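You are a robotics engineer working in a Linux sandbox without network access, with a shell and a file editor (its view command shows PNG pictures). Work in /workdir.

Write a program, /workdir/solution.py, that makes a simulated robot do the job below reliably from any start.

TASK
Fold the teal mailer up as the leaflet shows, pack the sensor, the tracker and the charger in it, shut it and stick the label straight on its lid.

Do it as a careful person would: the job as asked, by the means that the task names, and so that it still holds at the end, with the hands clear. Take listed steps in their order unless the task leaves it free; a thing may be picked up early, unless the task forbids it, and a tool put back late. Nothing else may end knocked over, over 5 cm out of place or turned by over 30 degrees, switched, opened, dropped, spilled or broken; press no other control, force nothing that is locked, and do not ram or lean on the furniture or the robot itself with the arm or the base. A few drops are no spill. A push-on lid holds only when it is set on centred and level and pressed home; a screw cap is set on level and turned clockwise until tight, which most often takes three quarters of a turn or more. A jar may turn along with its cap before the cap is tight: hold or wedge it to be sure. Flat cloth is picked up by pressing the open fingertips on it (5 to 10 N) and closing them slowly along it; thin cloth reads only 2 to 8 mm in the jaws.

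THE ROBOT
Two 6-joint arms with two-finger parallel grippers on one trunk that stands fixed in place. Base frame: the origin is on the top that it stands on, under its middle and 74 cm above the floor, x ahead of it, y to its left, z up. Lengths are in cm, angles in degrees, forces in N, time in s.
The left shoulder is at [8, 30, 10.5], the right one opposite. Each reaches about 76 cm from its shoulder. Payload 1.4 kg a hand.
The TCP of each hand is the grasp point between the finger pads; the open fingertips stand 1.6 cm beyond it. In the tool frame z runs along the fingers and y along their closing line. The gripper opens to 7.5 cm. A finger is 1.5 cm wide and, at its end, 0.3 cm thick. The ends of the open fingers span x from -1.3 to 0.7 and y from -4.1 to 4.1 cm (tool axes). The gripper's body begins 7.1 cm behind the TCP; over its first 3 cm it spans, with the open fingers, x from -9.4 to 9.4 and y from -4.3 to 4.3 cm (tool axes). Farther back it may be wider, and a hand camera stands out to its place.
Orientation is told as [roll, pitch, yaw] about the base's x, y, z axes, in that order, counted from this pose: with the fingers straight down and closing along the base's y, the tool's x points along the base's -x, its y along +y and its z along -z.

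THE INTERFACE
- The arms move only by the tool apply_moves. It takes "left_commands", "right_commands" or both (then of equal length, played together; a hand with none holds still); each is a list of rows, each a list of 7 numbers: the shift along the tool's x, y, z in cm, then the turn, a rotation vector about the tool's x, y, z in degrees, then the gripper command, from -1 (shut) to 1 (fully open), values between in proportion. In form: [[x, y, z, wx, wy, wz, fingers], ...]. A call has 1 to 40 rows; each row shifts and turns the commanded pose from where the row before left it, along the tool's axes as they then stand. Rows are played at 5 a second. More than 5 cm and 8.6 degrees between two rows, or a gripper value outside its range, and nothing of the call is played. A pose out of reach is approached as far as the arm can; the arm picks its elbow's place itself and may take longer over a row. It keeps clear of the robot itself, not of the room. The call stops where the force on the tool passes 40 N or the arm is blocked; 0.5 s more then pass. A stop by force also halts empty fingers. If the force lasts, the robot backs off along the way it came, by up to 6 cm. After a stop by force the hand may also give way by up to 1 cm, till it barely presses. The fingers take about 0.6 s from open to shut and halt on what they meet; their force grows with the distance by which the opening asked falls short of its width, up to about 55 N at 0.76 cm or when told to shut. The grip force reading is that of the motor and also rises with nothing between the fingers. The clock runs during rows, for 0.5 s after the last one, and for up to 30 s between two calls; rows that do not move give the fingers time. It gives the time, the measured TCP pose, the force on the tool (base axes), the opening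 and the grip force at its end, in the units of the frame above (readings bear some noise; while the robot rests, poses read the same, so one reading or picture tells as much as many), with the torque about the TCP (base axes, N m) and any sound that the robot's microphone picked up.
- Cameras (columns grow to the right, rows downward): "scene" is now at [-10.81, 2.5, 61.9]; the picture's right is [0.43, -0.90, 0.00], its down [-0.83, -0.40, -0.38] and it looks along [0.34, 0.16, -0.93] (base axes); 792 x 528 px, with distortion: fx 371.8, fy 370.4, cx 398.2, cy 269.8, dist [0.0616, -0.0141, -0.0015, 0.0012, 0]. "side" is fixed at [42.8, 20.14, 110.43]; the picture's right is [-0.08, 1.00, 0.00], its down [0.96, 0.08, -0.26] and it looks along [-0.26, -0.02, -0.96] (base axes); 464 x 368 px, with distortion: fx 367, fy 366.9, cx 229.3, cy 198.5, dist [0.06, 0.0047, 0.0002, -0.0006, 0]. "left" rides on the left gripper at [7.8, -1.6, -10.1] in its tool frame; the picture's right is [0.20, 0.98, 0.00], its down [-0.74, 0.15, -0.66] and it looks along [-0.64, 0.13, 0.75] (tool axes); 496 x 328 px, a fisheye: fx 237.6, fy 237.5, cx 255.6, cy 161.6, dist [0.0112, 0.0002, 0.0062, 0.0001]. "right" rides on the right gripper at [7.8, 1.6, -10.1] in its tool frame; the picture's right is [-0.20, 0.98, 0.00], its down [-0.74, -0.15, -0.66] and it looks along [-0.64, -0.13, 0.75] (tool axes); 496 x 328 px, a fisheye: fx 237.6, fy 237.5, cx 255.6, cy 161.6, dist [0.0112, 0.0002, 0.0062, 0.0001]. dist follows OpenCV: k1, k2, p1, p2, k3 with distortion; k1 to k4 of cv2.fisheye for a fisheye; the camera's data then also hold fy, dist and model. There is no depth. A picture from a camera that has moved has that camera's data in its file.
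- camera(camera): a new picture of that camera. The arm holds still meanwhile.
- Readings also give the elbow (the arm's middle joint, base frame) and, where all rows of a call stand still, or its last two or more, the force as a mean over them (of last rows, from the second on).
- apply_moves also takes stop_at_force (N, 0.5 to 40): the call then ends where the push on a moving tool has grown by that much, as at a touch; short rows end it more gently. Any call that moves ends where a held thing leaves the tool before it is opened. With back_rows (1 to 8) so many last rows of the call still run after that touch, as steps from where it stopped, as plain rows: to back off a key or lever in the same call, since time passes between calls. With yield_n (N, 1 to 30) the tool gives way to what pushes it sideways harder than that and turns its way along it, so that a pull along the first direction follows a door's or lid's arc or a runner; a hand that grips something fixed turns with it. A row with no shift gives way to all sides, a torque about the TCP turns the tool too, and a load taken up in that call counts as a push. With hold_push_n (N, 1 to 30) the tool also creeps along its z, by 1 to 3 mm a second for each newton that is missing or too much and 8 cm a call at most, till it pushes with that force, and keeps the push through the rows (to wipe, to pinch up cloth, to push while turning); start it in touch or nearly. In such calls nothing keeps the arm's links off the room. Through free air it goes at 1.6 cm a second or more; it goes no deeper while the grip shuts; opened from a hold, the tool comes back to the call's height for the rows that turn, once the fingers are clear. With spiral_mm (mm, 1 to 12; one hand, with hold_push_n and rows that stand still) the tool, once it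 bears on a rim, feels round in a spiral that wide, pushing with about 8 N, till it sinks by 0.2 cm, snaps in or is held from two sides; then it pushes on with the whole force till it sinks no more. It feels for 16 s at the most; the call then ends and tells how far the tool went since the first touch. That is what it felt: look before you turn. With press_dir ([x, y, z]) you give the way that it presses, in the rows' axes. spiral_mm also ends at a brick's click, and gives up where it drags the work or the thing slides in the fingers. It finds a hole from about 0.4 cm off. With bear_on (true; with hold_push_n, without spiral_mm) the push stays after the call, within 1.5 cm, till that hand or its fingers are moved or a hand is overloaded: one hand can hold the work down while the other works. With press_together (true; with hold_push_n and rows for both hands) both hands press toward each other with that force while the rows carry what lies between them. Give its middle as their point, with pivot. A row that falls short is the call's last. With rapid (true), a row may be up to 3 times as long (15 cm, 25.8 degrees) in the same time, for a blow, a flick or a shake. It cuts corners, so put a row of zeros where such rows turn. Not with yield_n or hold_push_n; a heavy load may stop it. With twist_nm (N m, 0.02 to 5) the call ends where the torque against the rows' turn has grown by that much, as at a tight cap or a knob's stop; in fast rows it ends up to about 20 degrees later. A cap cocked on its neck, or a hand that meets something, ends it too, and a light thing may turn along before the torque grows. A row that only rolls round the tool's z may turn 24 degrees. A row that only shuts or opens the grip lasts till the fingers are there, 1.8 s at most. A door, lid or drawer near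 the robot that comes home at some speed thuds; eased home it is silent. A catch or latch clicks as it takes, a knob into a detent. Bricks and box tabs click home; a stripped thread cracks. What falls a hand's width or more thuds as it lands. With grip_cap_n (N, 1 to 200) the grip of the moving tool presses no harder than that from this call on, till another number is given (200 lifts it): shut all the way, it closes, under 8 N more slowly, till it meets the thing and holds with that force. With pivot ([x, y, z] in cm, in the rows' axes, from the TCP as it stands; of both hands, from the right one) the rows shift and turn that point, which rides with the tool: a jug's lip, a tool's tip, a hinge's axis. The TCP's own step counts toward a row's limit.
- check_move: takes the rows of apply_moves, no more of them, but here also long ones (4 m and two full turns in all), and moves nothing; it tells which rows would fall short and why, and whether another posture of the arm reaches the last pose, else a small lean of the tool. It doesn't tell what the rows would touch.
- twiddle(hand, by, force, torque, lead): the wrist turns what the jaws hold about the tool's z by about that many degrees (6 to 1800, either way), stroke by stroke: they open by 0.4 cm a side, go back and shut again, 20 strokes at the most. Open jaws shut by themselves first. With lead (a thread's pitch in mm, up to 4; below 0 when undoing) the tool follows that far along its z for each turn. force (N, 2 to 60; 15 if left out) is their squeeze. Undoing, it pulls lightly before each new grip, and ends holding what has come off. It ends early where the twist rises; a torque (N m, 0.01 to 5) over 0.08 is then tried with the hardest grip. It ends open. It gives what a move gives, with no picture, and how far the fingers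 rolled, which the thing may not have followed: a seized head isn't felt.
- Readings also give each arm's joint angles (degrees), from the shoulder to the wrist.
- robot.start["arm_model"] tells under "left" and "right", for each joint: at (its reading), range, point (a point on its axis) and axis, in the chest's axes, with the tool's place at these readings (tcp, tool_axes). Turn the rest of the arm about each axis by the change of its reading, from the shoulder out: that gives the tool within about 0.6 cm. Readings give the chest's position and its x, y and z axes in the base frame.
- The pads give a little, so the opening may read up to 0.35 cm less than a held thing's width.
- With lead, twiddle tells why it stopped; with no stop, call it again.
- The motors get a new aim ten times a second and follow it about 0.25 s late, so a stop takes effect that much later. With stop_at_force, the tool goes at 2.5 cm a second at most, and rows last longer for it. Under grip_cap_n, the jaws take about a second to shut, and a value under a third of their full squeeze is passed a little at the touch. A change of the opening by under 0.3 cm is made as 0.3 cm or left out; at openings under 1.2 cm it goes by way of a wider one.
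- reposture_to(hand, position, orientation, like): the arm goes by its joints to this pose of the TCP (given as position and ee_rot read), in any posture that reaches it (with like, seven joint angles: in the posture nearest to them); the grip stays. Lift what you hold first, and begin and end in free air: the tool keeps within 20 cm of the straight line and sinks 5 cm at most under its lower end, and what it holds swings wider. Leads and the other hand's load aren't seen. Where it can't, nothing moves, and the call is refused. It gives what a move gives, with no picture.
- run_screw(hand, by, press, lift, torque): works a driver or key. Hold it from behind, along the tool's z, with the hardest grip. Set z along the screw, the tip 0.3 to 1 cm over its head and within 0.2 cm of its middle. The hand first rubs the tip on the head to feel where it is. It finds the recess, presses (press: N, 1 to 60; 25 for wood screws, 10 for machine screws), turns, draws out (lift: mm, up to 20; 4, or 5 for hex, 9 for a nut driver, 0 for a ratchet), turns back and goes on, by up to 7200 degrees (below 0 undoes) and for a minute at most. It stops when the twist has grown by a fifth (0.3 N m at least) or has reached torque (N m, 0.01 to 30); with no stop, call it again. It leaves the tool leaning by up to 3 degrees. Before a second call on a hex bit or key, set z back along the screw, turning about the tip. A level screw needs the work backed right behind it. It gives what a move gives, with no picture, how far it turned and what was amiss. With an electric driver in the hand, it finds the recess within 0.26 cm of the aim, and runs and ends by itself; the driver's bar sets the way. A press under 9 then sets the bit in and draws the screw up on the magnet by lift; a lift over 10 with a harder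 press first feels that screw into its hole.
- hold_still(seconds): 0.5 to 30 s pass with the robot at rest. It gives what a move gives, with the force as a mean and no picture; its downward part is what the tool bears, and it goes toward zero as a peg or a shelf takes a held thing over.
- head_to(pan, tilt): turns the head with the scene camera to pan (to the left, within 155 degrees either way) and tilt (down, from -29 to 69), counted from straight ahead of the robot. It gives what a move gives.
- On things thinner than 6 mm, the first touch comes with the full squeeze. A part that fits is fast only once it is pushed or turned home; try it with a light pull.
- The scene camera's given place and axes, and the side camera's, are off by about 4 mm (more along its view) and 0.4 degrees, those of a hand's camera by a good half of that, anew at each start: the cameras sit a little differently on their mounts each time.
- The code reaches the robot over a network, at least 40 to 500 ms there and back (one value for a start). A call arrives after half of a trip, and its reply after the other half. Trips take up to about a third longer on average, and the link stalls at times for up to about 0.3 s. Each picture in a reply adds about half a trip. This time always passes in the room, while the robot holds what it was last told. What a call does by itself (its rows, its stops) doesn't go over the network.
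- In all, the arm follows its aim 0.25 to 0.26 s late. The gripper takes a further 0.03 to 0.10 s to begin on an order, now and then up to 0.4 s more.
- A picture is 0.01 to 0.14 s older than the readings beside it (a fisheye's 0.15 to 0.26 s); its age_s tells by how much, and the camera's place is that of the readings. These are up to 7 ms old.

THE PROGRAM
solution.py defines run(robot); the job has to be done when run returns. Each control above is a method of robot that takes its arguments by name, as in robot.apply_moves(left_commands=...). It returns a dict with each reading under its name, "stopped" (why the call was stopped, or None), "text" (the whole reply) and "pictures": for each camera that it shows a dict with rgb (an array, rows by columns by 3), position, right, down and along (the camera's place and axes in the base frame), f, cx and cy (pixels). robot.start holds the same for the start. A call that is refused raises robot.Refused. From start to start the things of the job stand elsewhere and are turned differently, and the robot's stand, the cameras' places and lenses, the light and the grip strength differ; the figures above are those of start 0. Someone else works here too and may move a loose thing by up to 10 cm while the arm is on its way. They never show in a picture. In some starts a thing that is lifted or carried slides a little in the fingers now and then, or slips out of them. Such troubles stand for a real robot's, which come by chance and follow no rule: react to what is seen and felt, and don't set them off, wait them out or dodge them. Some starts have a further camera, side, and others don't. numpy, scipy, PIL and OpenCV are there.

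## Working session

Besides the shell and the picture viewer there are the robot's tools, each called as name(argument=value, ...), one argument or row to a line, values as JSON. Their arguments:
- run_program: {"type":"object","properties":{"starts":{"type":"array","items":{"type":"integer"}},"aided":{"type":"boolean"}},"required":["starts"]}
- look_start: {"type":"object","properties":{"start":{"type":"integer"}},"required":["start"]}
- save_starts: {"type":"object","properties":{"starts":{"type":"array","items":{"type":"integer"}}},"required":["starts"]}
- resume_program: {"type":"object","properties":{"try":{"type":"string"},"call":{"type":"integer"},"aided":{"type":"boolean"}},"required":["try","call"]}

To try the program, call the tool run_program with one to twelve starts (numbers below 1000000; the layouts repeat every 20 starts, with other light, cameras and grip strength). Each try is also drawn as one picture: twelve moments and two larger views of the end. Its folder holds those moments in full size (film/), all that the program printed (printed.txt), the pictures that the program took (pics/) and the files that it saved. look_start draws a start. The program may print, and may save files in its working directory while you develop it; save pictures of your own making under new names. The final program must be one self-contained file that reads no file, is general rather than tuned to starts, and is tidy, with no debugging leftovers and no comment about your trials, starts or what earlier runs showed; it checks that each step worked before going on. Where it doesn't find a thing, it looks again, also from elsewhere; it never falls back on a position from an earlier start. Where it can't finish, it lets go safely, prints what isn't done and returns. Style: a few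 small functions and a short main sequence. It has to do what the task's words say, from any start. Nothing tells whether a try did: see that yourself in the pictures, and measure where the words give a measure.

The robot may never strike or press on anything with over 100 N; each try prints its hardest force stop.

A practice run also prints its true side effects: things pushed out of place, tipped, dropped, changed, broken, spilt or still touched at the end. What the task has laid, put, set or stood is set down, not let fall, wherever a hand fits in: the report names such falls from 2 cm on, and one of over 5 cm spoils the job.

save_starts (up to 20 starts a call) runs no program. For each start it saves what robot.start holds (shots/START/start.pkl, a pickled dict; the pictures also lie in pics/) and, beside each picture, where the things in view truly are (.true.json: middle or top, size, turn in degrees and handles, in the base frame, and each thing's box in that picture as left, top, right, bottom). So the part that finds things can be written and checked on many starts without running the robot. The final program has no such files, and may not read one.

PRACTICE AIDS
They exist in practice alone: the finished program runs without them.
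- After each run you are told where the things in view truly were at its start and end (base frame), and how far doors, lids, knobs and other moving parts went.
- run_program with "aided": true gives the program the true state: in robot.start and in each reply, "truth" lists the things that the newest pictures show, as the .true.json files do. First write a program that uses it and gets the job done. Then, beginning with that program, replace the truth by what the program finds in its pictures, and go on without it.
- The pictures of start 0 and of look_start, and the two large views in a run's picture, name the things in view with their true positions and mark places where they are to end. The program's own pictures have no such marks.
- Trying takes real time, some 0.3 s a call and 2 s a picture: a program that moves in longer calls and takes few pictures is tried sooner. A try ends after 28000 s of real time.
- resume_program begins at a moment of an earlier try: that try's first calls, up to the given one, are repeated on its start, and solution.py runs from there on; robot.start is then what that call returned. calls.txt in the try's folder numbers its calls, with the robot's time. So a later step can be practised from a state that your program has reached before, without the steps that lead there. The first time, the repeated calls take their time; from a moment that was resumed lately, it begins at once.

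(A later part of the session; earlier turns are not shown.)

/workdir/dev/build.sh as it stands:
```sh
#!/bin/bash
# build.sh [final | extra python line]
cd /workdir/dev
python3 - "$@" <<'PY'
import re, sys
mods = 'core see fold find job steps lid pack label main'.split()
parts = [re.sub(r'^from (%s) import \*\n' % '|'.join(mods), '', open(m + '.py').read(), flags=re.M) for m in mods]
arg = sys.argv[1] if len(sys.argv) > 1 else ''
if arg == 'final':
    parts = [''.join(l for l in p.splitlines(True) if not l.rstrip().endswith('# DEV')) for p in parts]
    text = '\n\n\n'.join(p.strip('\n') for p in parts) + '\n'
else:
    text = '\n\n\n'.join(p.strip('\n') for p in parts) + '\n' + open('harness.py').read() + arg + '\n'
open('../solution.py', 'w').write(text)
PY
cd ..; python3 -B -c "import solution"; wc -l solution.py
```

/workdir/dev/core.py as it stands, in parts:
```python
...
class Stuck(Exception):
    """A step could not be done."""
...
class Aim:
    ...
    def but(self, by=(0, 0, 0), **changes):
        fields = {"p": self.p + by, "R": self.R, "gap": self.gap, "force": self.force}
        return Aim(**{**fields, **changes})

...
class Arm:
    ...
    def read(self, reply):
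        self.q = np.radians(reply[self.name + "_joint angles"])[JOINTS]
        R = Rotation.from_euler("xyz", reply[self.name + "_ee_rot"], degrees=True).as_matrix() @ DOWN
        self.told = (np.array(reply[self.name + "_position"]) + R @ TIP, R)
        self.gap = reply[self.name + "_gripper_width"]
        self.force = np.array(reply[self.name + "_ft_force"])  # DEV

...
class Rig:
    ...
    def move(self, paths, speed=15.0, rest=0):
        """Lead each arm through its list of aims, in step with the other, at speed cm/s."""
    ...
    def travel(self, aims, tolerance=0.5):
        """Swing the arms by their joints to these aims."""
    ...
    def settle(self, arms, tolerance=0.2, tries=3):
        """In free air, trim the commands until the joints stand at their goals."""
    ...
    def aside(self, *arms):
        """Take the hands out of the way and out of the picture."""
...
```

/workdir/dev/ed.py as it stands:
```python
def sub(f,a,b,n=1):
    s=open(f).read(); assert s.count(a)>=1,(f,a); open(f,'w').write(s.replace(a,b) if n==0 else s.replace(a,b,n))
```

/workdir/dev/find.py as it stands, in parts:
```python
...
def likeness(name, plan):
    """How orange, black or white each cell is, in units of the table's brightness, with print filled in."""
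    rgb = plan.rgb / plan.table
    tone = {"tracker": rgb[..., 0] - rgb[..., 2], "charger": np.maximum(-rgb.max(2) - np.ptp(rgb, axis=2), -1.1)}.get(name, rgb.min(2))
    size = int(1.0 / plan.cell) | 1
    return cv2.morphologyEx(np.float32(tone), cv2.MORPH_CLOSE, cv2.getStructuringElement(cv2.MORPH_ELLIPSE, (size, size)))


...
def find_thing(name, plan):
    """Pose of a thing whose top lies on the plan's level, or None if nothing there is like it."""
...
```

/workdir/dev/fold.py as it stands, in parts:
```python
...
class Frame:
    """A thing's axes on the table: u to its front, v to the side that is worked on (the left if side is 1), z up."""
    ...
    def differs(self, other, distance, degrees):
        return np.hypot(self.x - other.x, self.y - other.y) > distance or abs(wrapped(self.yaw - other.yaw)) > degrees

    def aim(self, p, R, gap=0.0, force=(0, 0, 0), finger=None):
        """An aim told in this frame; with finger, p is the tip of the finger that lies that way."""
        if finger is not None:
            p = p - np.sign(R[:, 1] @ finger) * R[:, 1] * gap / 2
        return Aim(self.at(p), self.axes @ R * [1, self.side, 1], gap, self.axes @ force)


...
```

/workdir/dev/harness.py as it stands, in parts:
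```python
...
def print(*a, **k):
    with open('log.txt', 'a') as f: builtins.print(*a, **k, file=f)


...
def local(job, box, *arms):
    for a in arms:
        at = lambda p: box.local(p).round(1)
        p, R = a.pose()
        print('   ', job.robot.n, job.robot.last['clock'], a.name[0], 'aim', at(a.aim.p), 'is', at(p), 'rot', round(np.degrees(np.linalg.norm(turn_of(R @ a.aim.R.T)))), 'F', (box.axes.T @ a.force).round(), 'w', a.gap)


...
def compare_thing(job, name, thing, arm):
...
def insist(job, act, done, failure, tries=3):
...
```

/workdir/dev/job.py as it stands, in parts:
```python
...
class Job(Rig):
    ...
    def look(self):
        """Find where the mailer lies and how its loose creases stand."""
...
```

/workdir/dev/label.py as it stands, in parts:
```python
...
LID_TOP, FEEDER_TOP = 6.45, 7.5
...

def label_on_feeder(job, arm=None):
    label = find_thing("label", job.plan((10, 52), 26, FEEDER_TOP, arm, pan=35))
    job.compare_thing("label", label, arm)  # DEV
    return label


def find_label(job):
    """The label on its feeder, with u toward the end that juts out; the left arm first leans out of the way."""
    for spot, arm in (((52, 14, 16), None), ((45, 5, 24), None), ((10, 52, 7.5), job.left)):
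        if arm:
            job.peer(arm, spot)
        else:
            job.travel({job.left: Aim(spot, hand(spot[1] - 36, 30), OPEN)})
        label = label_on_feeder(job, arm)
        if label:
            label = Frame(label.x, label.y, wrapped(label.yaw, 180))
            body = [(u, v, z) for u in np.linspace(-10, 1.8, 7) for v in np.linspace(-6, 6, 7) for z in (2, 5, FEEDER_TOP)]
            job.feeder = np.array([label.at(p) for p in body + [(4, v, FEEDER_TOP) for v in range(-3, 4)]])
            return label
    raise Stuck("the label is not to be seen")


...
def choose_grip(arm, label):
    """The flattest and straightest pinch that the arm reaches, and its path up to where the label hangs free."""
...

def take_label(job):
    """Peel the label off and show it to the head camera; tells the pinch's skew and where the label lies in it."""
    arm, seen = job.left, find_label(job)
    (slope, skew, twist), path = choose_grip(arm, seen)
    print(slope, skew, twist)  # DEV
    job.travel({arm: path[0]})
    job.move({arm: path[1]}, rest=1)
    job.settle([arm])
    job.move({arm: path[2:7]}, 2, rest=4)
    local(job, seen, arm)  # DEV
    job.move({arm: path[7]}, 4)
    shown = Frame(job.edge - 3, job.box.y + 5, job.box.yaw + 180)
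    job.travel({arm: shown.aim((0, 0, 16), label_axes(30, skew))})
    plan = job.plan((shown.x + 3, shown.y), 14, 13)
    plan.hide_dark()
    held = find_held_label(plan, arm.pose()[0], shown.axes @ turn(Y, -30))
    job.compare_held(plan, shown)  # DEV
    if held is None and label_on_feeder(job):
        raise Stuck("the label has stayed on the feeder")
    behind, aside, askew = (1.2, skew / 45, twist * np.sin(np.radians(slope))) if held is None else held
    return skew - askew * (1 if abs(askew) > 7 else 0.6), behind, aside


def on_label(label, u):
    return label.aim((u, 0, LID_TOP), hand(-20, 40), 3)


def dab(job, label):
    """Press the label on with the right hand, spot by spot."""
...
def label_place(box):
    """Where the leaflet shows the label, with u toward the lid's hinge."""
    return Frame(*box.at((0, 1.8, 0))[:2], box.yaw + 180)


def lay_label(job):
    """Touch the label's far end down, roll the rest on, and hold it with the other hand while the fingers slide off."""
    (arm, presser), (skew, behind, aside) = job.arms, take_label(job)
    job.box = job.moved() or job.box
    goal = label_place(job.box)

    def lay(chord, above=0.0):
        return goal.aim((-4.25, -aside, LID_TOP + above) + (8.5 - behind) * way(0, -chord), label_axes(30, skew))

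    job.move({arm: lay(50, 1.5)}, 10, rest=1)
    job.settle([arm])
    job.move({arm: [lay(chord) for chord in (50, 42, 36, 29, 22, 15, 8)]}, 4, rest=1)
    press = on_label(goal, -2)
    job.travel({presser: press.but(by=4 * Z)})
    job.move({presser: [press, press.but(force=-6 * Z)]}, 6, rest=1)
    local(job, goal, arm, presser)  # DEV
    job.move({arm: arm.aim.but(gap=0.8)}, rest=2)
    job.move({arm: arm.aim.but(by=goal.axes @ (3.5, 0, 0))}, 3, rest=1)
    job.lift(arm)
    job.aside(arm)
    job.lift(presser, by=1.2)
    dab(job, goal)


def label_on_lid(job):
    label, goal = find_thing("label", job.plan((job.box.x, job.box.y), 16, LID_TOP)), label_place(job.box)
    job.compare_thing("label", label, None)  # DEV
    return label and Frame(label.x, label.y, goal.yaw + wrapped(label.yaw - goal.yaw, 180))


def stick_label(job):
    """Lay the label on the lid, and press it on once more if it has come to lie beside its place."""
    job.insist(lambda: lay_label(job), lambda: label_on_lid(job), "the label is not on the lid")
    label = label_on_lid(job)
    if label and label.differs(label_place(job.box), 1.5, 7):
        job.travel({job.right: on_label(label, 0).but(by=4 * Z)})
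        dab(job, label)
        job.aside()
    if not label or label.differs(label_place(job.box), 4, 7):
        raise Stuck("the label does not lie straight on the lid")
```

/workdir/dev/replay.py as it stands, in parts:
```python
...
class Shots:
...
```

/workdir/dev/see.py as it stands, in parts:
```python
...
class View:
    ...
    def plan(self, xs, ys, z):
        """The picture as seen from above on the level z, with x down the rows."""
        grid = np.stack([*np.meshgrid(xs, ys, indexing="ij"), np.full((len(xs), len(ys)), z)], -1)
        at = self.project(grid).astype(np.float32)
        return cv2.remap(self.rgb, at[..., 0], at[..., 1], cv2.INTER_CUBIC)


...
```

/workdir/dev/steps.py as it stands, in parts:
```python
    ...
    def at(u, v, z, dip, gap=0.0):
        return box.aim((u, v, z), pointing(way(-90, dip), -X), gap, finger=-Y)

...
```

```bash
cd /workdir; for r in 056_start79 056_start87; do cat runs/$r/printed.txt | cut -c1-220; tail -1 runs/$r/calls.txt; done; grep -l 'passed its limit' runs/0[45]*/log.txt | while read f; do echo $f; grep -B2 '! .*passed its limit' $f | cut -c1-150; done | tail -60
```

```text
The mailer is folded, packed, shut and labelled.
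489 1174.9 s camera
The mailer is folded, packed, shut and labelled.
492 1090.5 s camera
runs/046_start11/log.txt
  L 142 267.2 [1.3] [ 28.9  -3.2 -99.9] err [ 0.1 -0.2  0.1] front 90/88 fe+ -11/-17 fe- -17/-17
  l 146 274.4 [0.8] [  28.9   -3.3 -100. ] err [ 0.1 -0.3  0. ]
     ! 156 292.9 stopped: stopped in row 1 (left hand): the force on the tool passed its limit at 40 N (the readings stops so far: 1, the hardest at 4
runs/046_start19/log.txt
    269 663.8 l aim [0.  9.5 3.2] is [-1.  10.   3.8] rot 2 F [ 2. -1. 27.] w 1.05
    T 270  box [32.4  0.4 -1. ] z 0.2 tilt 0 front 90 back 86 outer+ 90 top+ 69 inner+ 106 fe+ 92 be+ 92 fe- 94 be- 94
     ! 274 670.7 stopped: stopped in row 1 (right hand): the force on the tool passed its limit at 40 N (the reading stops so far: 1, the hardest at 4
--
     ! 316 751.1 stops so far: 1, the hardest at 40 N
     ! 317 752.7 stopped: stopped in row 1 (left hand): the held thing left the tool; the commanded pose is now the  stops so far: 1, the hardest at 4
     ! 318 755.5 stopped: stopped in row 10 (left hand): the force on the tool passed its limit at 40 N (the reading stops so far: 2, the hardest at 4
runs/046_start9/log.txt
  L 173 362.4 [1.4] [  29.2   -3.2 -100.2] err [-0.3  0.1 -0.2] front 92/92 fe+ -38/-40 fe- -40/-40
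  l 177 370.4 [0.9] [  29.3   -3.2 -100.1] err [-0.2  0.1 -0.1]
     ! 187 390.6 stopped: stopped in row 2 (left hand): the force on the tool passed its limit at 40 N (the readings stops so far: 1, the hardest at 4
runs/049_start17/log.txt
  l 239 563.4 [15.7, 15.7, 15.5, 15.6] [33.   0.  -1.8] err [ 0.9 -0.3 -0.8]
     ! 258 591.3 stopped: stopped in row 3 (right hand): the held thing left the tool; the commanded pose is now the
     ! 260 595.3 stopped: stopped in row 10 (right hand): the force on the tool passed its limit at 40 N (the readin heard: click, click stops so far:
runs/049_start19/log.txt
== 3.2 an ear does not stay in call 200 t 567.2 cpu 46
  l 202 572.0 [0.6] [31.4 -0.6 -0.7] err [-0.1 -0.4  0.3]
     ! 221 604.2 stopped: stopped in row 10 (left hand): the force on the tool passed its limit at 40 N (the reading heard: click, click stops so far:
--
     ! 255 675.8 stops so far: 1, the hardest at 40 N
     ! 256 677.2 stops so far: 1, the hardest at 40 N
     ! 257 679.4 stopped: stopped in row 6 (right hand): the force on the tool passed its limit at 40 N (the reading stops so far: 2, the hardest at 4
--
     ! 268 708.2 stops so far: 2, the hardest at 40 N
     ! 269 709.6 stops so far: 2, the hardest at 40 N
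     ! 270 711.1 stopped: stopped in row 4 (right hand): the force on the tool passed its limit at 40 N (the reading stops so far: 3, the hardest at 4
runs/050_start40/log.txt
  L 390 892.2 [1.2] [ 25.4  -6.  -54.8] err [-0.4  0.1  1.2] lid -39/-39? tuck 73/74
    397 904.9 down r aim [29.5 -2.7  0.8] err [0.2 0.2 1.4] [ 1. -1.  0.] F [ 0. -3. 19.] w 4.38
     ! 398 906.0 stopped: stopped in row 2 (right hand): the force on the tool passed its limit at 40 N (the reading stops so far: 1, the hardest at 4
runs/050_start46/log.txt
== 3.1 an ear does not stay in call 197 t 516.8 cpu 47
  l 199 521.4 [1.5] [30.9  1.   0.8] err [-0.3  0.1 -0.2]
     ! 200 524.5 stopped: stopped in row 6 (left hand): the force on the tool passed its limit at 40 N (the readings stops so far: 1, the hardest at 4
--
     ! 295 755.1 stopped: stopped in row 4 (right hand): the held thing left the tool; the commanded pose is now the stops so far: 1, the hardest at 4
     ! 296 756.3 stops so far: 1, the hardest at 40 N
     ! 297 760.1 stopped: stopped in row 12 (right hand): the force on the tool passed its limit at 40 N (the readin heard: click, click stops so far:
runs/050_start55/log.txt
  l 210 569.0 [3.9, 3.9, 3.9, 3.9] [31.3 -0.5 -2.1] err [-0.  -0.2 -0.1]
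     ! 227 595.5 stopped: stopped in row 3 (left hand): the held thing left the tool; the commanded pose is now the 
     ! 229 597.6 stopped: stopped in row 1 (right hand): the force on the tool passed its limit at 40 N (the reading stops so far: 1, the hardest at 4
--
     ! 251 643.1 stops so far: 1, the hardest at 40 N
     ! 252 644.3 stops so far: 1, the hardest at 40 N
     ! 253 645.8 stopped: stopped in row 4 (right hand): the force on the tool passed its limit at 40 N (the reading stops so far: 2, the hardest at 4
runs/052_start55/log.txt
    T 227  box [31.3 -0.3 -2. ] z 0.2 tilt 0 front 91 back 85 outer+ 90 top+ 92 inner+ 57 fe+ 93 be+ 90 fe- 94 be- 93
Starting this step again: spoilt.
     ! 228 597.9 stopped: stopped in row 9 (right hand): the force on the tool passed its limit at 40 N (the reading stops so far: 1, the hardest at 4
runs/058_start105/log.txt
    521 1219.2 r aim [ 3.  -0.   6.4] is [2.7 0.1 6.7] rot 1 F [-1. -0. 14.] w 3.0
    523 1223.0 r aim [ 3.9 -0.   6.4] is [3.7 0.2 6.8] rot 1 F [-3. -1. 16.] w 3.0
     ! 525 1227.2 stopped: stopped in row 11 (right hand): the force on the tool passed its limit at 40 N (the readin
```

```bash
cd /workdir/dev; cp label.py old/label058.py; cat > /tmp/e.py <<'E'
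from ed import sub
sub('label.py', '''def take_label(job):
    """Peel the label off and show it to the head camera; tells the pinch's skew and where the label lies in it."""
    arm, seen = job.left, find_label(job)
    (slope, skew, twist), path = choose_grip(arm, seen)
    print(slope, skew, twist)  # DEV
    job.travel({arm: path[0]})
    job.move({arm: path[1]}, rest=1)
    job.settle([arm])
    job.move({arm: path[2:7]}, 2, rest=4)
    local(job, seen, arm)  # DEV
    job.move({arm: path[7]}, 4)
    shown''', '''def peel(job, deeper):
    """Pinch the label's end, that much deeper than it is seen, and draw it off; a steep hand first takes a closer look."""
    arm, seen = job.left, find_label(job)
    grip, path = choose_grip(arm, seen)
    print(*grip)  # DEV
    job.travel({arm: path[0]})
    closer = grip[0] >= 45 and label_on_feeder(job, arm)
    closer = closer and Frame(closer.x, closer.y, seen.yaw)
    shift = (closer if closer and not closer.differs(seen, 1.2, 1) else seen).at((-deeper, 0, 0)) - seen.at((0, 0, 0))
    path = [aim.but(by=shift) for aim in path]
    job.move({arm: path[1]}, rest=1)
    job.settle([arm])
    job.move({arm: path[2:7]}, 2, rest=4)
    local(job, seen, arm)  # DEV
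    job.move({arm: path[7]}, 4)
    return grip


def take_label(job, deeper):
    """Peel the label off and show it to the head camera; tells the pinch's skew and where the label lies in it."""
    arm, (slope, skew, twist) = job.left, peel(job, deeper)
    shown''')
sub('label.py', '''    if held is None and label_on_feeder(job):
        raise Stuck("the label has stayed on the feeder")''', '''    if held is None and arm.gap == 0:
        raise Stuck("the label is not in the fingers")''')
sub('label.py', '''def lay_label(job):''', '''def lay_label(job, deeper):''')
sub('label.py', '''job.arms, take_label(job)''', '''job.arms, take_label(job, deeper)''')
sub('label.py', '''def stick_label(job):
    """Lay the label on the lid, and press it on once more if it has come to lie beside its place."""
    job.insist(lambda: lay_label(job), lambda: label_on_lid(job), "the label is not on the lid")
    label = label_on_lid(job)
    if label and label.differs(label_place(job.box), 1.5, 7):
        job.travel({job.right: on_label(label, 0).but(by=4 * Z)})
        dab(job, label)
        job.aside()
''', '''def press_again(job, label):
    job.travel({job.right: on_label(label, 0).but(by=4 * Z)})
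    dab(job, label)


def stick_label(job):
    """Lay the label on the lid, and press it on once more if that was cut short or it has come to lie beside its place."""
    depths = [0, 0.4, -0.4, 0.8]

    def lay_or_press():
        label = label_on_lid(job)
        if label:
            press_again(job, label)
        else:
            lay_label(job, depths.pop(0))

    job.insist(lay_or_press, lambda: label_on_lid(job), "the label is not on the lid", tries=len(depths))
    label = label_on_lid(job)
    if label and label.differs(label_place(job.box), 1.5, 7):
        press_again(job, label)
        job.aside()
''')
E
PYTHONPATH=. python3 /tmp/e.py; ./build.sh; grep -h '== 7.1' ../runs/058_start{111,106}/log.txt ../runs/057_start{94,107,96,91}/log.txt; sed -n 1,75p find.py | grep -n "def \|SIZES" ; sed -n '/^def likeness/,/^def find_thing/p' find.py
```

```text
1852 solution.py
== 7.1 the lid does not stay shut call 484 t 1190.8 cpu 93
== 7.1 the lid does not stay shut call 475 t 1024.4 cpu 83
== 7.1 the lid does not stay shut call 475 t 1126.8 cpu 86
== 7.1 the lid does not stay shut call 463 t 1024.4 cpu 100
== 7.1 the lid does not stay shut call 465 t 1037.2 cpu 94
== 7.1 the lid does not stay shut call 490 t 1156.4 cpu 103
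8:    def __init__(self, view, middle, reach, level=0.0, cell=0.2):
16:    def cells(self, points):
20:    def hide(self, centres, radii):
28:    def hide_dark(self):
34:    def paint(self, faces):
41:    def misfit(self, seen, faces, blur):
47:    def cost(self, seen, faces, blur=0.2):
50:    def fit(self, seen, faces, first, steps, blurs):
54:            def misses(x):
64:def mailer_faces(box, folds, eye):
def likeness(name, plan):
    """How orange, black or white each cell is, in units of the table's brightness, with print filled in."""
    rgb = plan.rgb / plan.table
    tone = {"tracker": rgb[..., 0] - rgb[..., 2], "charger": np.maximum(-rgb.max(2) - np.ptp(rgb, axis=2), -1.1)}.get(name, rgb.min(2))
    size = int(1.0 / plan.cell) | 1
    return cv2.morphologyEx(np.float32(tone), cv2.MORPH_CLOSE, cv2.getStructuringElement(cv2.MORPH_ELLIPSE, (size, size)))


def oblongs(plan, tone, size):
    """Pose of the few oblongs that stand out on all four sides, the best first, with the tones in and around them."""
    offsets = np.arange(-int(7.5 / plan.cell), int(7.5 / plan.cell) + 1) * plan.cell
    grid, best = np.stack(np.meshgrid(offsets, offsets, indexing="ij"), -1), np.zeros((4, *tone.shape))
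    inland = cv2.erode(np.ones_like(tone), np.ones((int(11 / plan.cell),) * 2), borderValue=0) * plan.heed
    for yaw in range(0, 180, 10):
        local = grid @ turn(Z, yaw)[:2, :2]
        beyond = np.abs(local) - np.array(size[:2]) / 2
        inside, around = [], []
        for axis, sign in ((0, 1), (0, -1), (1, 1), (1, -1)):
            side = (beyond[..., 1 - axis] < -0.3) & (sign * local[..., axis] > 0)
            for means, middle in ((inside, -0.55), (around, 1.3)):
                strip = np.float32(side & (np.abs(beyond[..., axis] - middle) < 0.4))
                means.append(cv2.filter2D(tone, -1, strip / strip.sum()))
        inside, around = np.sort(inside, 0), np.sort(around, 0)
        score = (inside[:2].mean(0) - around[2:].mean(0)) * inland
        best = np.where(score > best[0], [score, np.full_like(score, yaw), inside[2], around[2]], best)
    for _ in range(4):
        at = np.unravel_index(best[0].argmax(), tone.shape)
        score, yaw, inside, around = best[:, at[0], at[1]]
        if score < 0.15:
            return
        yield (*(plan.corner + np.multiply(at, plan.cell)), yaw), inside, around
        cv2.circle(best[0], at[::-1], int(4 / plan.cell), 0, -1)


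def find_thing(name, plan):
```

resume_program(
  try="058_start111",
  call=484,
  aided=true,
)

```text
start 111: the program ran to its end; ended at 1364 s after 66 calls; force stops 0; side effects: none; picture: runs/059_start111/film.png
truly, at the start (base frame, cm): teal mailer middle [25.8, 9.1, 0.2], turned 92.0 degrees; sensor middle [24.7, -21.1, 0.9], turned 88.0 degrees; teal mailer inside top [25.4, 9.1, 0.3], turned 92.0 degrees; tracker middle [13.4, -19.8, 0.9], turned 118.0 degrees; charger middle [1.3, -14.4, 0.9], turned 87.0 degrees; label middle [13.2, 53.2, 7.5], turned 119.0 degrees; teal mailer right front ear middle [34.1, 21.3, 0.2], turned to -0.0 degrees (shut 90.0, open 0.0); teal mailer right inner wall middle [25.3, 29.0, 0.2], turned to 0.0 degrees (shut 90.0, open 0.0); teal mailer right wall top middle [25.4, 25.6, 0.2], turned to 0.0 degrees (shut 90.0, open 0.0); teal mailer right outer wall middle [25.5, 22.1, 0.2], turned to -0.0 degrees (shut 90.0, open 0.0); teal mailer front wall middle [34.6, 9.3, 0.2], turned to -0.0 degrees (shut 90.0, open 0.0); teal mailer left inner wall middle [26.4, -10.8, 0.2], turned to 0.0 degrees (shut 90.0, open 0.0); teal mailer right back ear middle [16.8, 20.8, 0.2], turned to 0.0 degrees (shut 90.0, open 0.0); teal mailer left wall top middle [26.3, -7.4, 0.2], turned to 0.0 degrees (shut 90.0, open 0.0); teal mailer left front ear middle [34.8, -2.6, 0.2], turned to -0.0 degrees (shut 90.0, open 0.0); teal mailer left outer wall middle [26.2, -3.9, 0.2], turned to -0.0 degrees (shut 90.0, open 0.0)
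truly, at the end (base frame, cm): teal mailer middle [26.0, -6.1, 0.2], turned 35.0 degrees; sensor middle [29.9, -2.3, 1.2], turned 123.0 degrees; teal mailer inside top [25.8, -5.8, 0.3], turned 35.0 degrees; tracker middle [25.3, -5.8, 1.2], turned 123.0 degrees; charger middle [21.2, -9.2, 1.2], turned 124.0 degrees; label middle [27.8, -5.1, 6.4], turned -146.0 degrees; teal mailer left front ear middle [20.0, -14.1, 3.2], turned to 89.5 degrees (shut 90.0, open 0.0); teal mailer front wall middle [29.2, -10.8, 3.3], turned to 89.4 degrees (shut 90.0, open 0.0); teal mailer tuck flap middle [29.1, -10.5, 3.2], turned to 88.1 degrees (shut 90.0, open 0.0); teal mailer left wall top middle [18.2, -11.5, 6.5], turned to 87.0 degrees (shut 90.0, open 0.0); teal mailer left lid wing middle [18.8, -11.0, 3.9], turned to 89.1 degrees (shut 90.0, open 0.0); teal mailer left outer wall middle [17.9, -11.7, 3.3], turned to 89.6 degrees (shut 90.0, open 0.0); teal mailer left inner wall middle [18.5, -11.3, 3.4], turned to 92.3 degrees (shut 90.0, open 0.0); teal mailer lid middle [26.0, -6.0, 6.2], turned to 91.5 degrees (shut 90.0, open 0.0); label feeder middle [9.7, 51.2, 3.8], turned 119.0 degrees; teal mailer left back ear middle [16.4, -8.9, 3.1], turned to 89.5 degrees (shut 90.0, open 0.0)
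truly, parts that move: teal mailer right front ear turns from 90 (shut) to 0 (open) degrees: -0 at the start, -78.5 to 156.8 on the way, 89.5 at the end; teal mailer right inner wall turns from 90 (shut) to 0 (open) degrees: 0 at the start, 0 to 99.1 on the way, 93.9 at the end; teal mailer right wall top turns from 90 (shut) to 0 (open) degrees: 0 at the start, 0 to 97.7 on the way, 85.4 at the end; teal mailer right outer wall turns from 90 (shut) to 0 (open) degrees: -0 at the start, -0.4 to 90.6 on the way, 89.6 at the end; teal mailer front wall turns from 90 (shut) to 0 (open) degrees: -0 at the start, -2.4 to 161.1 on the way, 89.4 at the end; teal mailer left inner wall turns from 90 (shut) to 0 (open) degrees: 0 at the start, 0 to 99.8 on the way, 92.3 at the end; teal mailer right back ear turns from 90 (shut) to 0 (open) degrees: 0 at the start, -75.6 to 157 on the way, 89.5 at the end; teal mailer left wall top turns from 90 (shut) to 0 (open) degrees: 0 at the start, 0 to 99.1 on the way, 87 at the end
```

```bash
cd /workdir; cat runs/059_start111/log.txt | grep -v ' r aim' | cut -c1-200; ls runs/059_start111/pics | grep png
```

```text
resumed /workdir/runs/058_start111/ck_7_1.mark
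  F 485 label scene None true [13.2, 53.2, 7.5] 29.0 z 7.5 tilt 0 
  SLOW 486 travel 1169
  F 488 label scene [13.7 53.4 28.9] err [ 0.5  0.2 -0.1] z 7.5 tilt 0 
70 -15 0
  F 490 label left None true [13.2, 53.2, 7.5] 29.0 z 7.5 tilt 0 
    493 1215.6 l aim [2.  0.2 8.5] is [ 1.9 -0.   8.8] rot 1 F [-6. -1. -1.] w 0.0
  H 498 [ 4.2 -2.8 19.6 14. ] 1.1 true [ 54.4 -16.7  -8.2] 84 0
Starting this step again: the label is not in the fingers.
  l 501 1245.5 [1.1] [ 26.2  -6.  -54.8] err [ 0.1 -0.   0.2]
  AGAIN 2 the label is not on the lid
  F 502 label scene None true [13.2, 53.2, 7.5] 29.0 z 7.5 tilt 0 
  F 505 label scene [13.7 53.4 28.2] err [ 0.5  0.2 -0.8] z 7.5 tilt 0 
70 -15 0
  F 507 label left None true [13.2, 53.2, 7.5] 29.0 z 7.5 tilt 0 
    510 1271.3 l aim [1.6 0.2 8.5] is [ 0.9 -0.   9.1] rot 2 F [-6. -0.  1.] w 0.03
  H 515 [ 2.   0.5 -2.   5.5] 0.2 true [-2.1  0.3 -2. ] -1 37
  l 516 1290.4 [2.2] [ 25.9  -6.  -53.7] err [-0.2  0.   1.3]
    524 1308.2 l aim [ 2.2 -0.5  7.4] is [ 2.1 -0.1  7.5] rot 1 F [ 1. -0.  3.] w 0.03
  l 546 1358.7 [1.1] [ 26.1  -6.1 -55.4] err [ 0.1  0.  -0.4]
  F 547 label scene [ 28.   -5.  122.3] err [ 0.2  0.1 -1.7] z 6.4 tilt 2 
== 8.1 the label is not on the lid call 548 t 1361.7 cpu 10
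  F 549 label scene [ 28.  -5. 122.] err [ 0.2  0.1 -2. ] z 6.4 tilt 2 
== 9.0 stick_label call 550 t 1363.8 cpu 11
ALL DONE
543_scene.png
546_scene.png
548_left.png
556_scene.png
559_scene.png
560_scene.png
563_scene.png
565_left.png
573_scene.png
574_scene.png
604_scene.png
605_scene.png
607_scene.png
```

```bash
cd /workdir; cat dev/replay.py; sed -n 1,62p dev/find.py; python3 -c "
import cv2
im=cv2.imread('runs/059_start111/pics/548_left.png'); cv2.imwrite('/tmp/v.png',cv2.resize(im,None,fx=2,fy=2,interpolation=cv2.INTER_CUBIC))"
```

```text
"""offline helper: job from a checkpoint, with the pictures of that run"""
import sys,pickle,glob,json,importlib.util,os
import numpy as np, cv2
os.chdir('/tmp')
spec=importlib.util.spec_from_file_location('sol','/workdir/solution.py'); S=importlib.util.module_from_spec(spec); spec.loader.exec_module(S)
def load(f):
    j=json.load(open(f[:-4]+'.json')); j['rgb']=cv2.imread(f)[...,::-1].copy(); return S.View(j)
class Shots:
    def __init__(s,run):
        s.dir=f'/workdir/runs/{run}'; s.log=pickle.load(open(s.dir+'/log.pkl','rb'))
        s.files=[f for f in sorted(glob.glob(s.dir+'/pics/*.png')) if not f.split('/')[-1].startswith('000')]
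    def job(s,ck,n):
        job=S.Job.__new__(S.Job); job.__dict__.update(S.thaw(pickle.load(open(f'{s.dir}/ck_{ck}.pkl','rb'))[3])); job.arms=job.left,job.right
        k=[e[0] for e in s.log].index(n); e=s.log[k]
        job.left.q,job.right.q=(np.radians(q)[S.JOINTS] for q in e[3:5])
        job.picture=lambda *a, **kw: load(s.files[k]); job.T={t['name']:t for t in e[2] or []}
        return job
from see import *
from fold import *


class Plan:
    """A picture laid on a level and seen from above: rows run along x, columns along y."""

    def __init__(self, view, middle, reach, level=0.0, cell=0.2):
        offsets = np.arange(-reach, reach, cell)
        self.eye, self.level, self.cell, self.corner = view.place, level, cell, np.array(middle[:2]) - reach
        self.rgb = view.plan(middle[0] + offsets, middle[1] + offsets, level).astype(np.float32)
        self.heed = cv2.erode(np.float32(self.rgb.max(2) > 0), np.ones((5, 5)))
        grey = view.rgb[np.ptp(view.rgb, axis=2) < 0.12 * view.rgb.max(2)]
        self.table = np.median(grey[grey.max(1) > 0.75 * np.percentile(grey.max(1), 80)], 0)

    def cells(self, points):
        flat = self.eye + (points - self.eye) * (self.level - self.eye[2]) / (points[:, 2:] - self.eye[2])
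        return (flat[:, :2] - self.corner)[:, ::-1] / self.cell

    def hide(self, centres, radii):
        """Leave out what these balls cover."""
        for at, centre, radius in zip(self.cells(centres), centres, radii):
            drop, far = self.eye[2] - centre[2], np.linalg.norm(centre - self.eye)
            if drop > 5 and far > 18:
                size = radius * (self.eye[2] - self.level) / drop * np.sqrt(far / drop)
                cv2.circle(self.heed, np.round(at).astype(int), int(size / self.cell), 0, -1)

    def hide_dark(self):
        """Leave out the dark grey of the hands."""
        soft = cv2.GaussianBlur(self.rgb, (0, 0), 1)
        dark = (soft.max(2) < 0.6 * self.table.max()) & (np.ptp(soft, axis=2) < 0.25 * soft.max(2))
        self.heed *= 1 - cv2.dilate(cv2.erode(np.float32(dark), np.ones((3, 3))), np.ones((7, 7)))

    def paint(self, faces):
        canvas = np.zeros(np.multiply(self.heed.shape, 3), np.uint8)
        points = np.round((self.cells(np.vstack([corners for corners, _ in faces])) * 3 + 1) * 16).astype(np.int32)
        for outline, (_, shade) in zip(np.split(points, np.cumsum([len(corners) for corners, _ in faces])), faces):
            cv2.fillPoly(canvas, [outline], 255 * shade, shift=4)
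        return cv2.resize(canvas, self.heed.shape, interpolation=cv2.INTER_AREA) / np.float32(255)

    def misfit(self, seen, faces, blur):
        """Where the faces differ from what is seen, blurred over so many centimetres."""
        coarse = max(1, int(blur / self.cell))
        miss = cv2.resize((self.paint(faces) - seen) * self.heed, None, fx=1 / coarse, fy=1 / coarse, interpolation=cv2.INTER_AREA)
        return cv2.GaussianBlur(miss, (0, 0), blur / self.cell / coarse).ravel() * coarse * self.cell

    def cost(self, seen, faces, blur=0.2):
        return np.sum(self.misfit(seen, faces, blur) ** 2)

    def fit(self, seen, faces, first, steps, blurs):
        """Vary a model's values until its faces cover what is seen; those that do not show stay as they were."""
        x = first = np.array(first, float)
        for turn_by, blur in enumerate(blurs):
            def misses(x):
                return np.r_[self.misfit(seen, faces(x), blur), 0.06 * (x - first) / steps]

            miss, nudges = misses(x), np.diag(steps) * (-1) ** turn_by
            slopes = np.stack([misses(x + nudge) - miss for nudge in nudges], 1)
            move = np.linalg.solve(slopes.T @ slopes + 0.005 * np.eye(len(x)), slopes.T @ miss) @ nudges
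            x = min((x - share * move for share in (1, 0.4, 0)), key=lambda x: np.sum(misses(x) ** 2))
        return x
```

View /tmp/v.png

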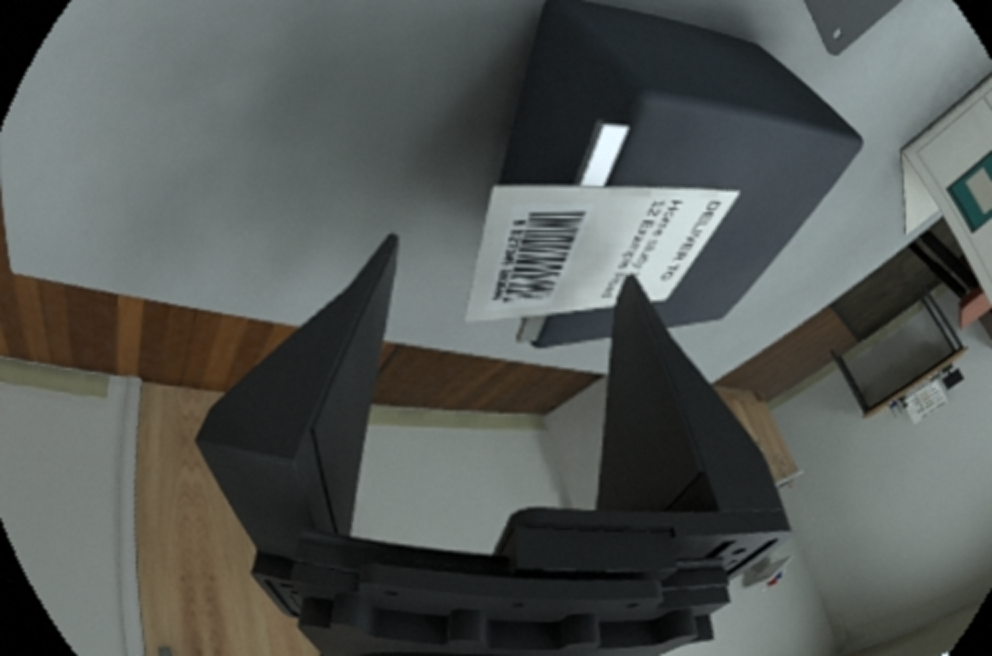

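```bash
cd /workdir/dev; cat > /tmp/e.py <<'E'
from ed import sub
s=open('label.py').read()
a=s.index('def peel('); b=s.index('    shown = Frame(')
s=s[:a]+'''def take_label(job, deeper):
    """Peel the label off, pinching that much deeper than it is seen, and show it to the head camera; tells the skew and where it lies."""
    arm, seen = job.left, find_label(job)
    (slope, skew, twist), path = choose_grip(arm, seen)
    path = [aim.but(by=-deeper * seen.axes[:, 0]) for aim in path]
    print(slope, skew, twist)  # DEV
    job.travel({arm: path[0]})
    job.move({arm: path[1]}, rest=1)
    job.settle([arm])
    job.move({arm: path[2:7]}, 2, rest=4)
    local(job, seen, arm)  # DEV
    job.move({arm: path[7]}, 4)
'''+s[b:]
open('label.py','w').write(s)
sub('label.py','depths = [0, 0.4, -0.4, 0.8]','depths = [0.1, 0.5, 0.9, -0.3]')
sub('label.py','''def label_on_feeder(job, arm=None):
    label = find_thing("label", job.plan((10, 52), 26, FEEDER_TOP, arm, pan=35))
    job.compare_thing("label", label, arm)  # DEV
    return label


''','')
sub('label.py','''        label = label_on_feeder(job, arm)
''','''        label = find_thing("label", job.plan((10, 52), 26, FEEDER_TOP, arm, pan=35))
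        job.compare_thing("label", label, arm)  # DEV
''')
E
PYTHONPATH=. python3 /tmp/e.py; ./build.sh; diff old/label058.py label.py
grep -B14 -A12 'a side wall has not locked$' ../runs/058_start100/log.txt | cut -c1-190 | head -70
```

```text
1838 solution.py
11,16d10
< def label_on_feeder(job, arm=None):
<     label = find_thing("label", job.plan((10, 52), 26, FEEDER_TOP, arm, pan=35))
<     job.compare_thing("label", label, arm)  # DEV
<     return label
< 
< 
24c18,19
<         label = label_on_feeder(job, arm)
---
>         label = find_thing("label", job.plan((10, 52), 26, FEEDER_TOP, arm, pan=35))
>         job.compare_thing("label", label, arm)  # DEV
59,60c54,55
< def take_label(job):
<     """Peel the label off and show it to the head camera; tells the pinch's skew and where the label lies in it."""
---
> def take_label(job, deeper):
>     """Peel the label off, pinching that much deeper than it is seen, and show it to the head camera; tells the skew and where it lies."""
62a58
>     path = [aim.but(by=-deeper * seen.axes[:, 0]) for aim in path]
76,77c72,73
<     if held is None and label_on_feeder(job):
<         raise Stuck("the label has stayed on the feeder")
---
>     if held is None and arm.gap == 0:
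>         raise Stuck("the label is not in the fingers")
102c98
< def lay_label(job):
---
> def lay_label(job, deeper):
104c100
<     (arm, presser), (skew, behind, aside) = job.arms, take_label(job)
---
>     (arm, presser), (skew, behind, aside) = job.arms, take_label(job, deeper)
131a128,132
> def press_again(job, label):
>     job.travel({job.right: on_label(label, 0).but(by=4 * Z)})
>     dab(job, label)
> 
> 
133,134c134,144
<     """Lay the label on the lid, and press it on once more if it has come to lie beside its place."""
<     job.insist(lambda: lay_label(job), lambda: label_on_lid(job), "the label is not on the lid")
---
>     """Lay the label on the lid, and press it on once more if that was cut short or it has come to lie beside its place."""
>     depths = [0.1, 0.5, 0.9, -0.3]
> 
>     def lay_or_press():
>         label = label_on_lid(job)
>         if label:
>             press_again(job, label)
>         else:
>             lay_label(job, depths.pop(0))
> 
>     job.insist(lay_or_press, lambda: label_on_lid(job), "the label is not on the lid", tries=len(depths))
137,138c147
<         job.travel({job.right: on_label(label, 0).but(by=4 * Z)})
<         dab(job, label)
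---
>         press_again(job, label)
    325 655.6 l aim [-0.   9.5  1.4] is [-0.5  9.8  2.5] rot 1 F [ 3. -1. 28.] w 0.84
    T 326  box [31.9  0.1 -1. ] z 0.2 tilt 0 front 90 back 86 outer+ 90 top+ 69 inner+ 111 fe+ 90 be+ 90 fe- 93 be- 94
    330 663.5 l aim [-0.   9.5  2.2] is [-0.2  9.9  3.1] rot 1 F [ 2. -1. 28.] w 0.86
    T 331  box [31.9  0.1 -1. ] z 0.2 tilt 0 front 90 back 86 outer+ 90 top+ 69 inner+ 111 fe+ 90 be+ 90 fe- 93 be- 94
    335 671.4 l aim [-0.   9.5  3.2] is [-0.1  9.7  4.3] rot 1 F [ 0.  2. 26.] w 1.04
    T 336  box [31.9  0.1 -1. ] z 0.2 tilt 0 front 90 back 86 outer+ 90 top+ 70 inner+ 104 fe+ 90 be+ 90 fe- 93 be- 94
    340 678.7 l aim [-0.   9.5  3.2] is [-0.1  9.7  4.4] rot 1 F [ 1. -0. 27.] w 1.04
    T 341  box [31.9  0.1  0. ] z 0.2 tilt 0 front 90 back 86 outer+ 90 top+ 70 inner+ 103 fe+ 90 be+ 90 fe- 93 be- 94
     ! 345 687.2 stopped: stopped in row 12 (left hand): the held thing left the tool; the commanded pose is now the
     ! 346 688.6 stopped: stopped in row 1 (left hand): the held thing left the tool; the commanded pose is now the 
    347 689.4 l aim [-0.   9.5  3.2] is [-0.1  9.8  1.1] rot 2 F [-3.  1.  0.] w 1.04
    T 348  box [31.9  0.2  0. ] z 0.2 tilt 0 front 86 back 86 outer+ 90 top+ 69 inner+ 110 fe+ 90 be+ 90 fe- 93 be- 94
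     ! 349 691.4 stopped: stopped in row 4 (left hand): the held thing left the tool; the commanded pose is now the 
  L 355 701.7 [2.0] [31.3  0.2  0.9] err [-0.6 -0.   0.9] front 83/86? fe+ 100/90 fe- 97/93? back 95/86? lid -56/-45? be+ 90/90 be- 90/94? outer+ 92/90 top+ 86/75 inner+ 91/104
  AGAIN 2 a side wall has not locked
  l 357 707.3 [1.7] [31.3  0.2  0.9] err [-0.6 -0.   0.9]
    T 365  box [31.9  0.2  0. ] z 0.2 tilt 0 front 86 back 86 outer+ 90 top+ 76 inner+ 104 fe+ 90 be+ 90 fe- 93 be- 94
     ! 367 724.5 heard: click, click
    367 724.5 l aim [0.  9.5 1.7] is [0.2 9.7 0.3] rot 1 F [ 0. -1. 14.] w 0.92
    T 368  box [31.9  0.3  0. ] z 0.2 tilt 0 front 88 back 88 outer+ 90 top+ 85 inner+ 96 fe+ 90 be+ 90 fe- 93 be- 94
    372 732.7 l aim [0.  9.5 3.5] is [0.1 9.7 1.9] rot 1 F [-0.  1. 13.] w 1.0
    T 373  box [31.9  0.3  0. ] z 0.2 tilt 0 front 88 back 88 outer+ 90 top+ 86 inner+ 94 fe+ 90 be+ 90 fe- 93 be- 94
  L 379 744.0 [2.7, 2.6, 1.8] [31.6  0.3  0.5] err [-0.3 -0.   0.5] front 88/88? fe+ 99/90 fe- 98/93? back 93/88? lid -51/-45? be+ 90/90 be- 90/94? outer+ 91/90 top+ 87/85 inner+ 90/94
== 4.1 a side wall has not locked call 380 t 748.4 cpu 58
  l 382 753.0 [9.3, 9.3, 9.3, 9.4] [32.3  0.2 -0.7] err [ 0.4 -0.1 -0.7]
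    T 400  box [31.9  0.3  0. ] z 0.2 tilt 0 outer- 90 top- 99 inner- 50 fe- 93 be- 93
     ! 401 779.3 stopped: stopped in row 4 (right hand): the held thing left the tool; the commanded pose is now the
```

```bash
cd /workdir; sed -n '1,/== 1.1/p' runs/058_start100/log.txt | cut -c1-170 | tail -22; echo ....; sed -n '/== 0.1/,/== 1.3/p' runs/058_start100/log.txt | grep -n -B6 -A8 'held up' | cut -c1-170; echo .... 104; grep -B8 -A8 'not to be seen' runs/058_start104/log.txt | cut -c1-170; echo .... 105;  sed -n '/== 1.3/,/== 2.1/p' runs/058_start105/log.txt | cut -c1-170
```

```text
  l 16 19.7 [1.5] [22.4 16.7 10. ] err [-0.2 -0.1  0. ]
[22.54 16.64  9.83 -0.   -0.31 -0.23  0.37 -0.03  0.05] [-0.23  0.07  0.02  0.07  0.08  3.61] [-0.35 -0.13  0.02 -0.39 -1.25 -2.94] 0.8698453608247423
== 1.0 survey call 18 t 25.2 cpu 5
  F 19 sensor scene [ 25.  -16.9  68.1] err [-0.2 -0.1  0.1] z 0.9 tilt 0 
  F 22 sensor right [ 24.9 -17.   70. ] err [-0.3 -0.2  2. ] z 0.9 tilt 0 
    25 37.2 sensor r aim [ 24.9 -17.    0.5] err [0.1 0.2 0.1] [ 0. -0.  0.] F [-1.  1.  4.] w 4.42
    30 50.7 down r aim [ 21.2 -32.    0.5] err [-0.3 -0.1  0.1] [-0.  1.  0.] F [-2.  1. 10.] w 4.42
  l 33 58.2 [1.5] [22.4 16.7 10. ] err [-0.2 -0.1 -0. ]
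  F 34 sensor scene [ 20.9 -32.1  98.9] err [-0.  -0.1  0.9] z 0.9 tilt 0 
== 1.1 the sensor lies in the way call 35 t 61.6 cpu 10
....
.... 104
    47 87.5 down r aim [ 30.1 -35.    0.5] err [-0.1 -0.1  0.4] [-0.  1.  0.] F [-0.  2.  8.] w 3.9
  l 50 93.1 [1.1] [23.  17.1 -7.2] err [ 0.2 -0.1 -0.2]
  F 51 tracker scene [ 31.  -35.3  -1. ] err [ 0.6 -0.3 -1. ] z 0.9 tilt 0 
== 1.2 the tracker lies in the way call 52 t 96.5 cpu 14
  F 53 charger scene None true [4.4, -9.0, 0.9] 90.0 z 0.9 tilt 0 
  F 55 charger right None true [4.4, -9.0, 0.9] 90.0 z 0.9 tilt 0 
  F 57 charger right None true [4.4, -9.0, 0.9] 90.0 z 0.9 tilt 0 
  F 59 charger right None true [4.4, -9.0, 0.9] 90.0 z 0.9 tilt 0 
Starting this step again: the charger is not to be seen.
  l 61 126.0 [1.1] [23.  17.1 -7.2] err [ 0.2 -0.1 -0.2]
  AGAIN 2 the charger lies in the way
  F 62 charger scene [ 4.6 -8.8 92.8] err [0.2 0.2 2.8] z 0.9 tilt 0 
  F 74 charger right None true [4.4, -9.0, 0.9] 90.0 z 0.9 tilt 0 
    77 144.0  r aim [ 19.3 -11.4   1.8] err [ 1.1  0.3 -0.2] [ 1. -2. -0.] F [-6.  1.  4.] w 0.0
  l 80 149.9 [1.2] [23.  17.1 -7.3] err [ 0.2 -0.1 -0.3]
  F 81 charger scene [ 20.5 -10.9  89.8] err [ 0.2 -0.1  0.8] z 0.9 tilt 0 
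  AGAIN 3 the charger lies in the way
.... 105
== 1.3 the charger lies in the way call 81 t 165.1 cpu 24
  l 85 172.7 [0.4] [20.8 21.  -0.5] err [-0.1 -0.1  0.5]
    86 178.9  r aim [28.7  6.5  0.3] err [-0.1  0.8  0.2] [1. 0. 1.] F [-1.  7.  8.] w 4.52
  l 89 185.0 [1.2] [27.8 14.5  0.2] err [-0.1 -0.2  0.2]
  l 91 192.7 [0.8] [27.8 14.6  0.3] err [-0.1 -0.1  0.3]
    94 199.1 r aim [ 8.7  2.8 -0.4] is [ 9.6  3.  -0.3] rot 2 F [ 9. -3.  1.] w 3.96
    95 200.9 r aim [6.7 2.8 5.1] is [7.7 3.  4.2] rot 1 F [13. -3. -2.] w 3.96
    arc 48/3.5 57/3.4 74/3.2 115/4.4 134/6.5 147/7.5 153/7.2
    103 220.4 r aim [2.  1.7 3.9] is [-2.3  4.5  5. ] rot 12 F [-4. 13.  9.] w 3.96
  L 107 231.6 [1.2] [27.9 14.5  0.2] err [-0.  -0.1  0.2] front 63/60 fe+ -3/0 fe- -5/0?
  AGAIN 2 the front wall does not stand
  l 111 241.9 [0.8] [27.9 14.5  0.3] err [-0.  -0.1  0.3]
    114 248.3 r aim [ 8.7  2.8 -0.4] is [ 8.7  3.3 -1.6] rot 2 F [ 9. -4. -1.] w 3.89
    115 250.1 r aim [6.7 2.8 5.1] is [6.9 2.9 4.1] rot 1 F [11. -3. -1.] w 3.89
    arc 54/2.9 84/3.4 93/3.5 106/5.1 130/4.9 133/4.9 139/4.9 145/4.8 149/4.8
    125 270.7 r aim [1.6 3.3 3.8] is [-0.5  3.   3.5] rot 5 F [ 2.  0. 12.] w 3.89
  L 129 281.6 [1.1] [28.  14.3  0.1] err [-0.1 -0.1  0.1] front 97/96 fe+ -47/-42 fe- -44/-42?
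== 2.1 the front wall does not stand call 130 t 283.6 cpu 29
```

```bash
cd /workdir/dev; cat > /tmp/f.py <<'E'
import sys; sys.path.insert(0,'/workdir/dev')
from replay import *
sh=Shots('058_start104'); out=[]; raw=[]
for n in (53,55,57,59,62,74):
    job=sh.job('1_2',n); cam=[e[1] for e in sh.log if e[0]==n][0]
    arm=None if cam=='scene' else job.right
    plan=job.plan((17,-8),38,1.8,arm) if n!=74 else job.plan((4.6,-8.8),16,1.8,arm)
    t=S.find_thing('charger',plan); print(n,cam,t and (t.x,t.y,t.yaw),plan.tried)
    c=np.round((np.array([4.4,-9])-plan.corner)/plan.cell).astype(int); h=int(12/plan.cell)
    crop=lambda a: cv2.resize(np.pad(a,((h,h),(h,h),(0,0)))[c[0]:c[0]+2*h,c[1]:c[1]+2*h],(260,260))
    tone=S.likeness('charger',plan)
    out.append(np.vstack([crop(plan.rgb[...,::-1]),crop(np.dstack([(tone+1.1)*230]*3)*np.dstack([np.ones_like(tone),0.6+0.4*plan.heed,np.ones_like(tone)]))]))
cv2.imwrite('/tmp/v.png',np.hstack(out).clip(0,255).astype(np.uint8))
E
python3 /tmp/f.py
```

```text
53 scene None [[4.42, -8.67, 94.51, -0.3, -0.82, 3.78], [-4.04, -40.25, 151.85, -0.86, -1.04, 18.46]]
55 right None [[5.34, -6.95, 137.76, -0.53, -0.77, 7.43]]
57 right None [[4.25, -8.71, 94.98, -0.3, -0.8, 3.23]]
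59 right None [[6.74, -10.72, 53.81, -0.69, -0.97, 6.69], [29.48, -39.91, 25.69, -0.83, -1.01, 15.12], [16.84, -29.01, 41.46, -0.3, -0.69, 9.7]]
62 scene (np.float64(4.556385902139564), np.float64(-8.762118832033538), np.float64(92.76968336665736)) [[4.56, -8.76, 92.77, -0.3, -0.81, 2.73]]
74 right None [[4.49, -8.34, 92.8, -0.31, -0.82, 3.71]]
```

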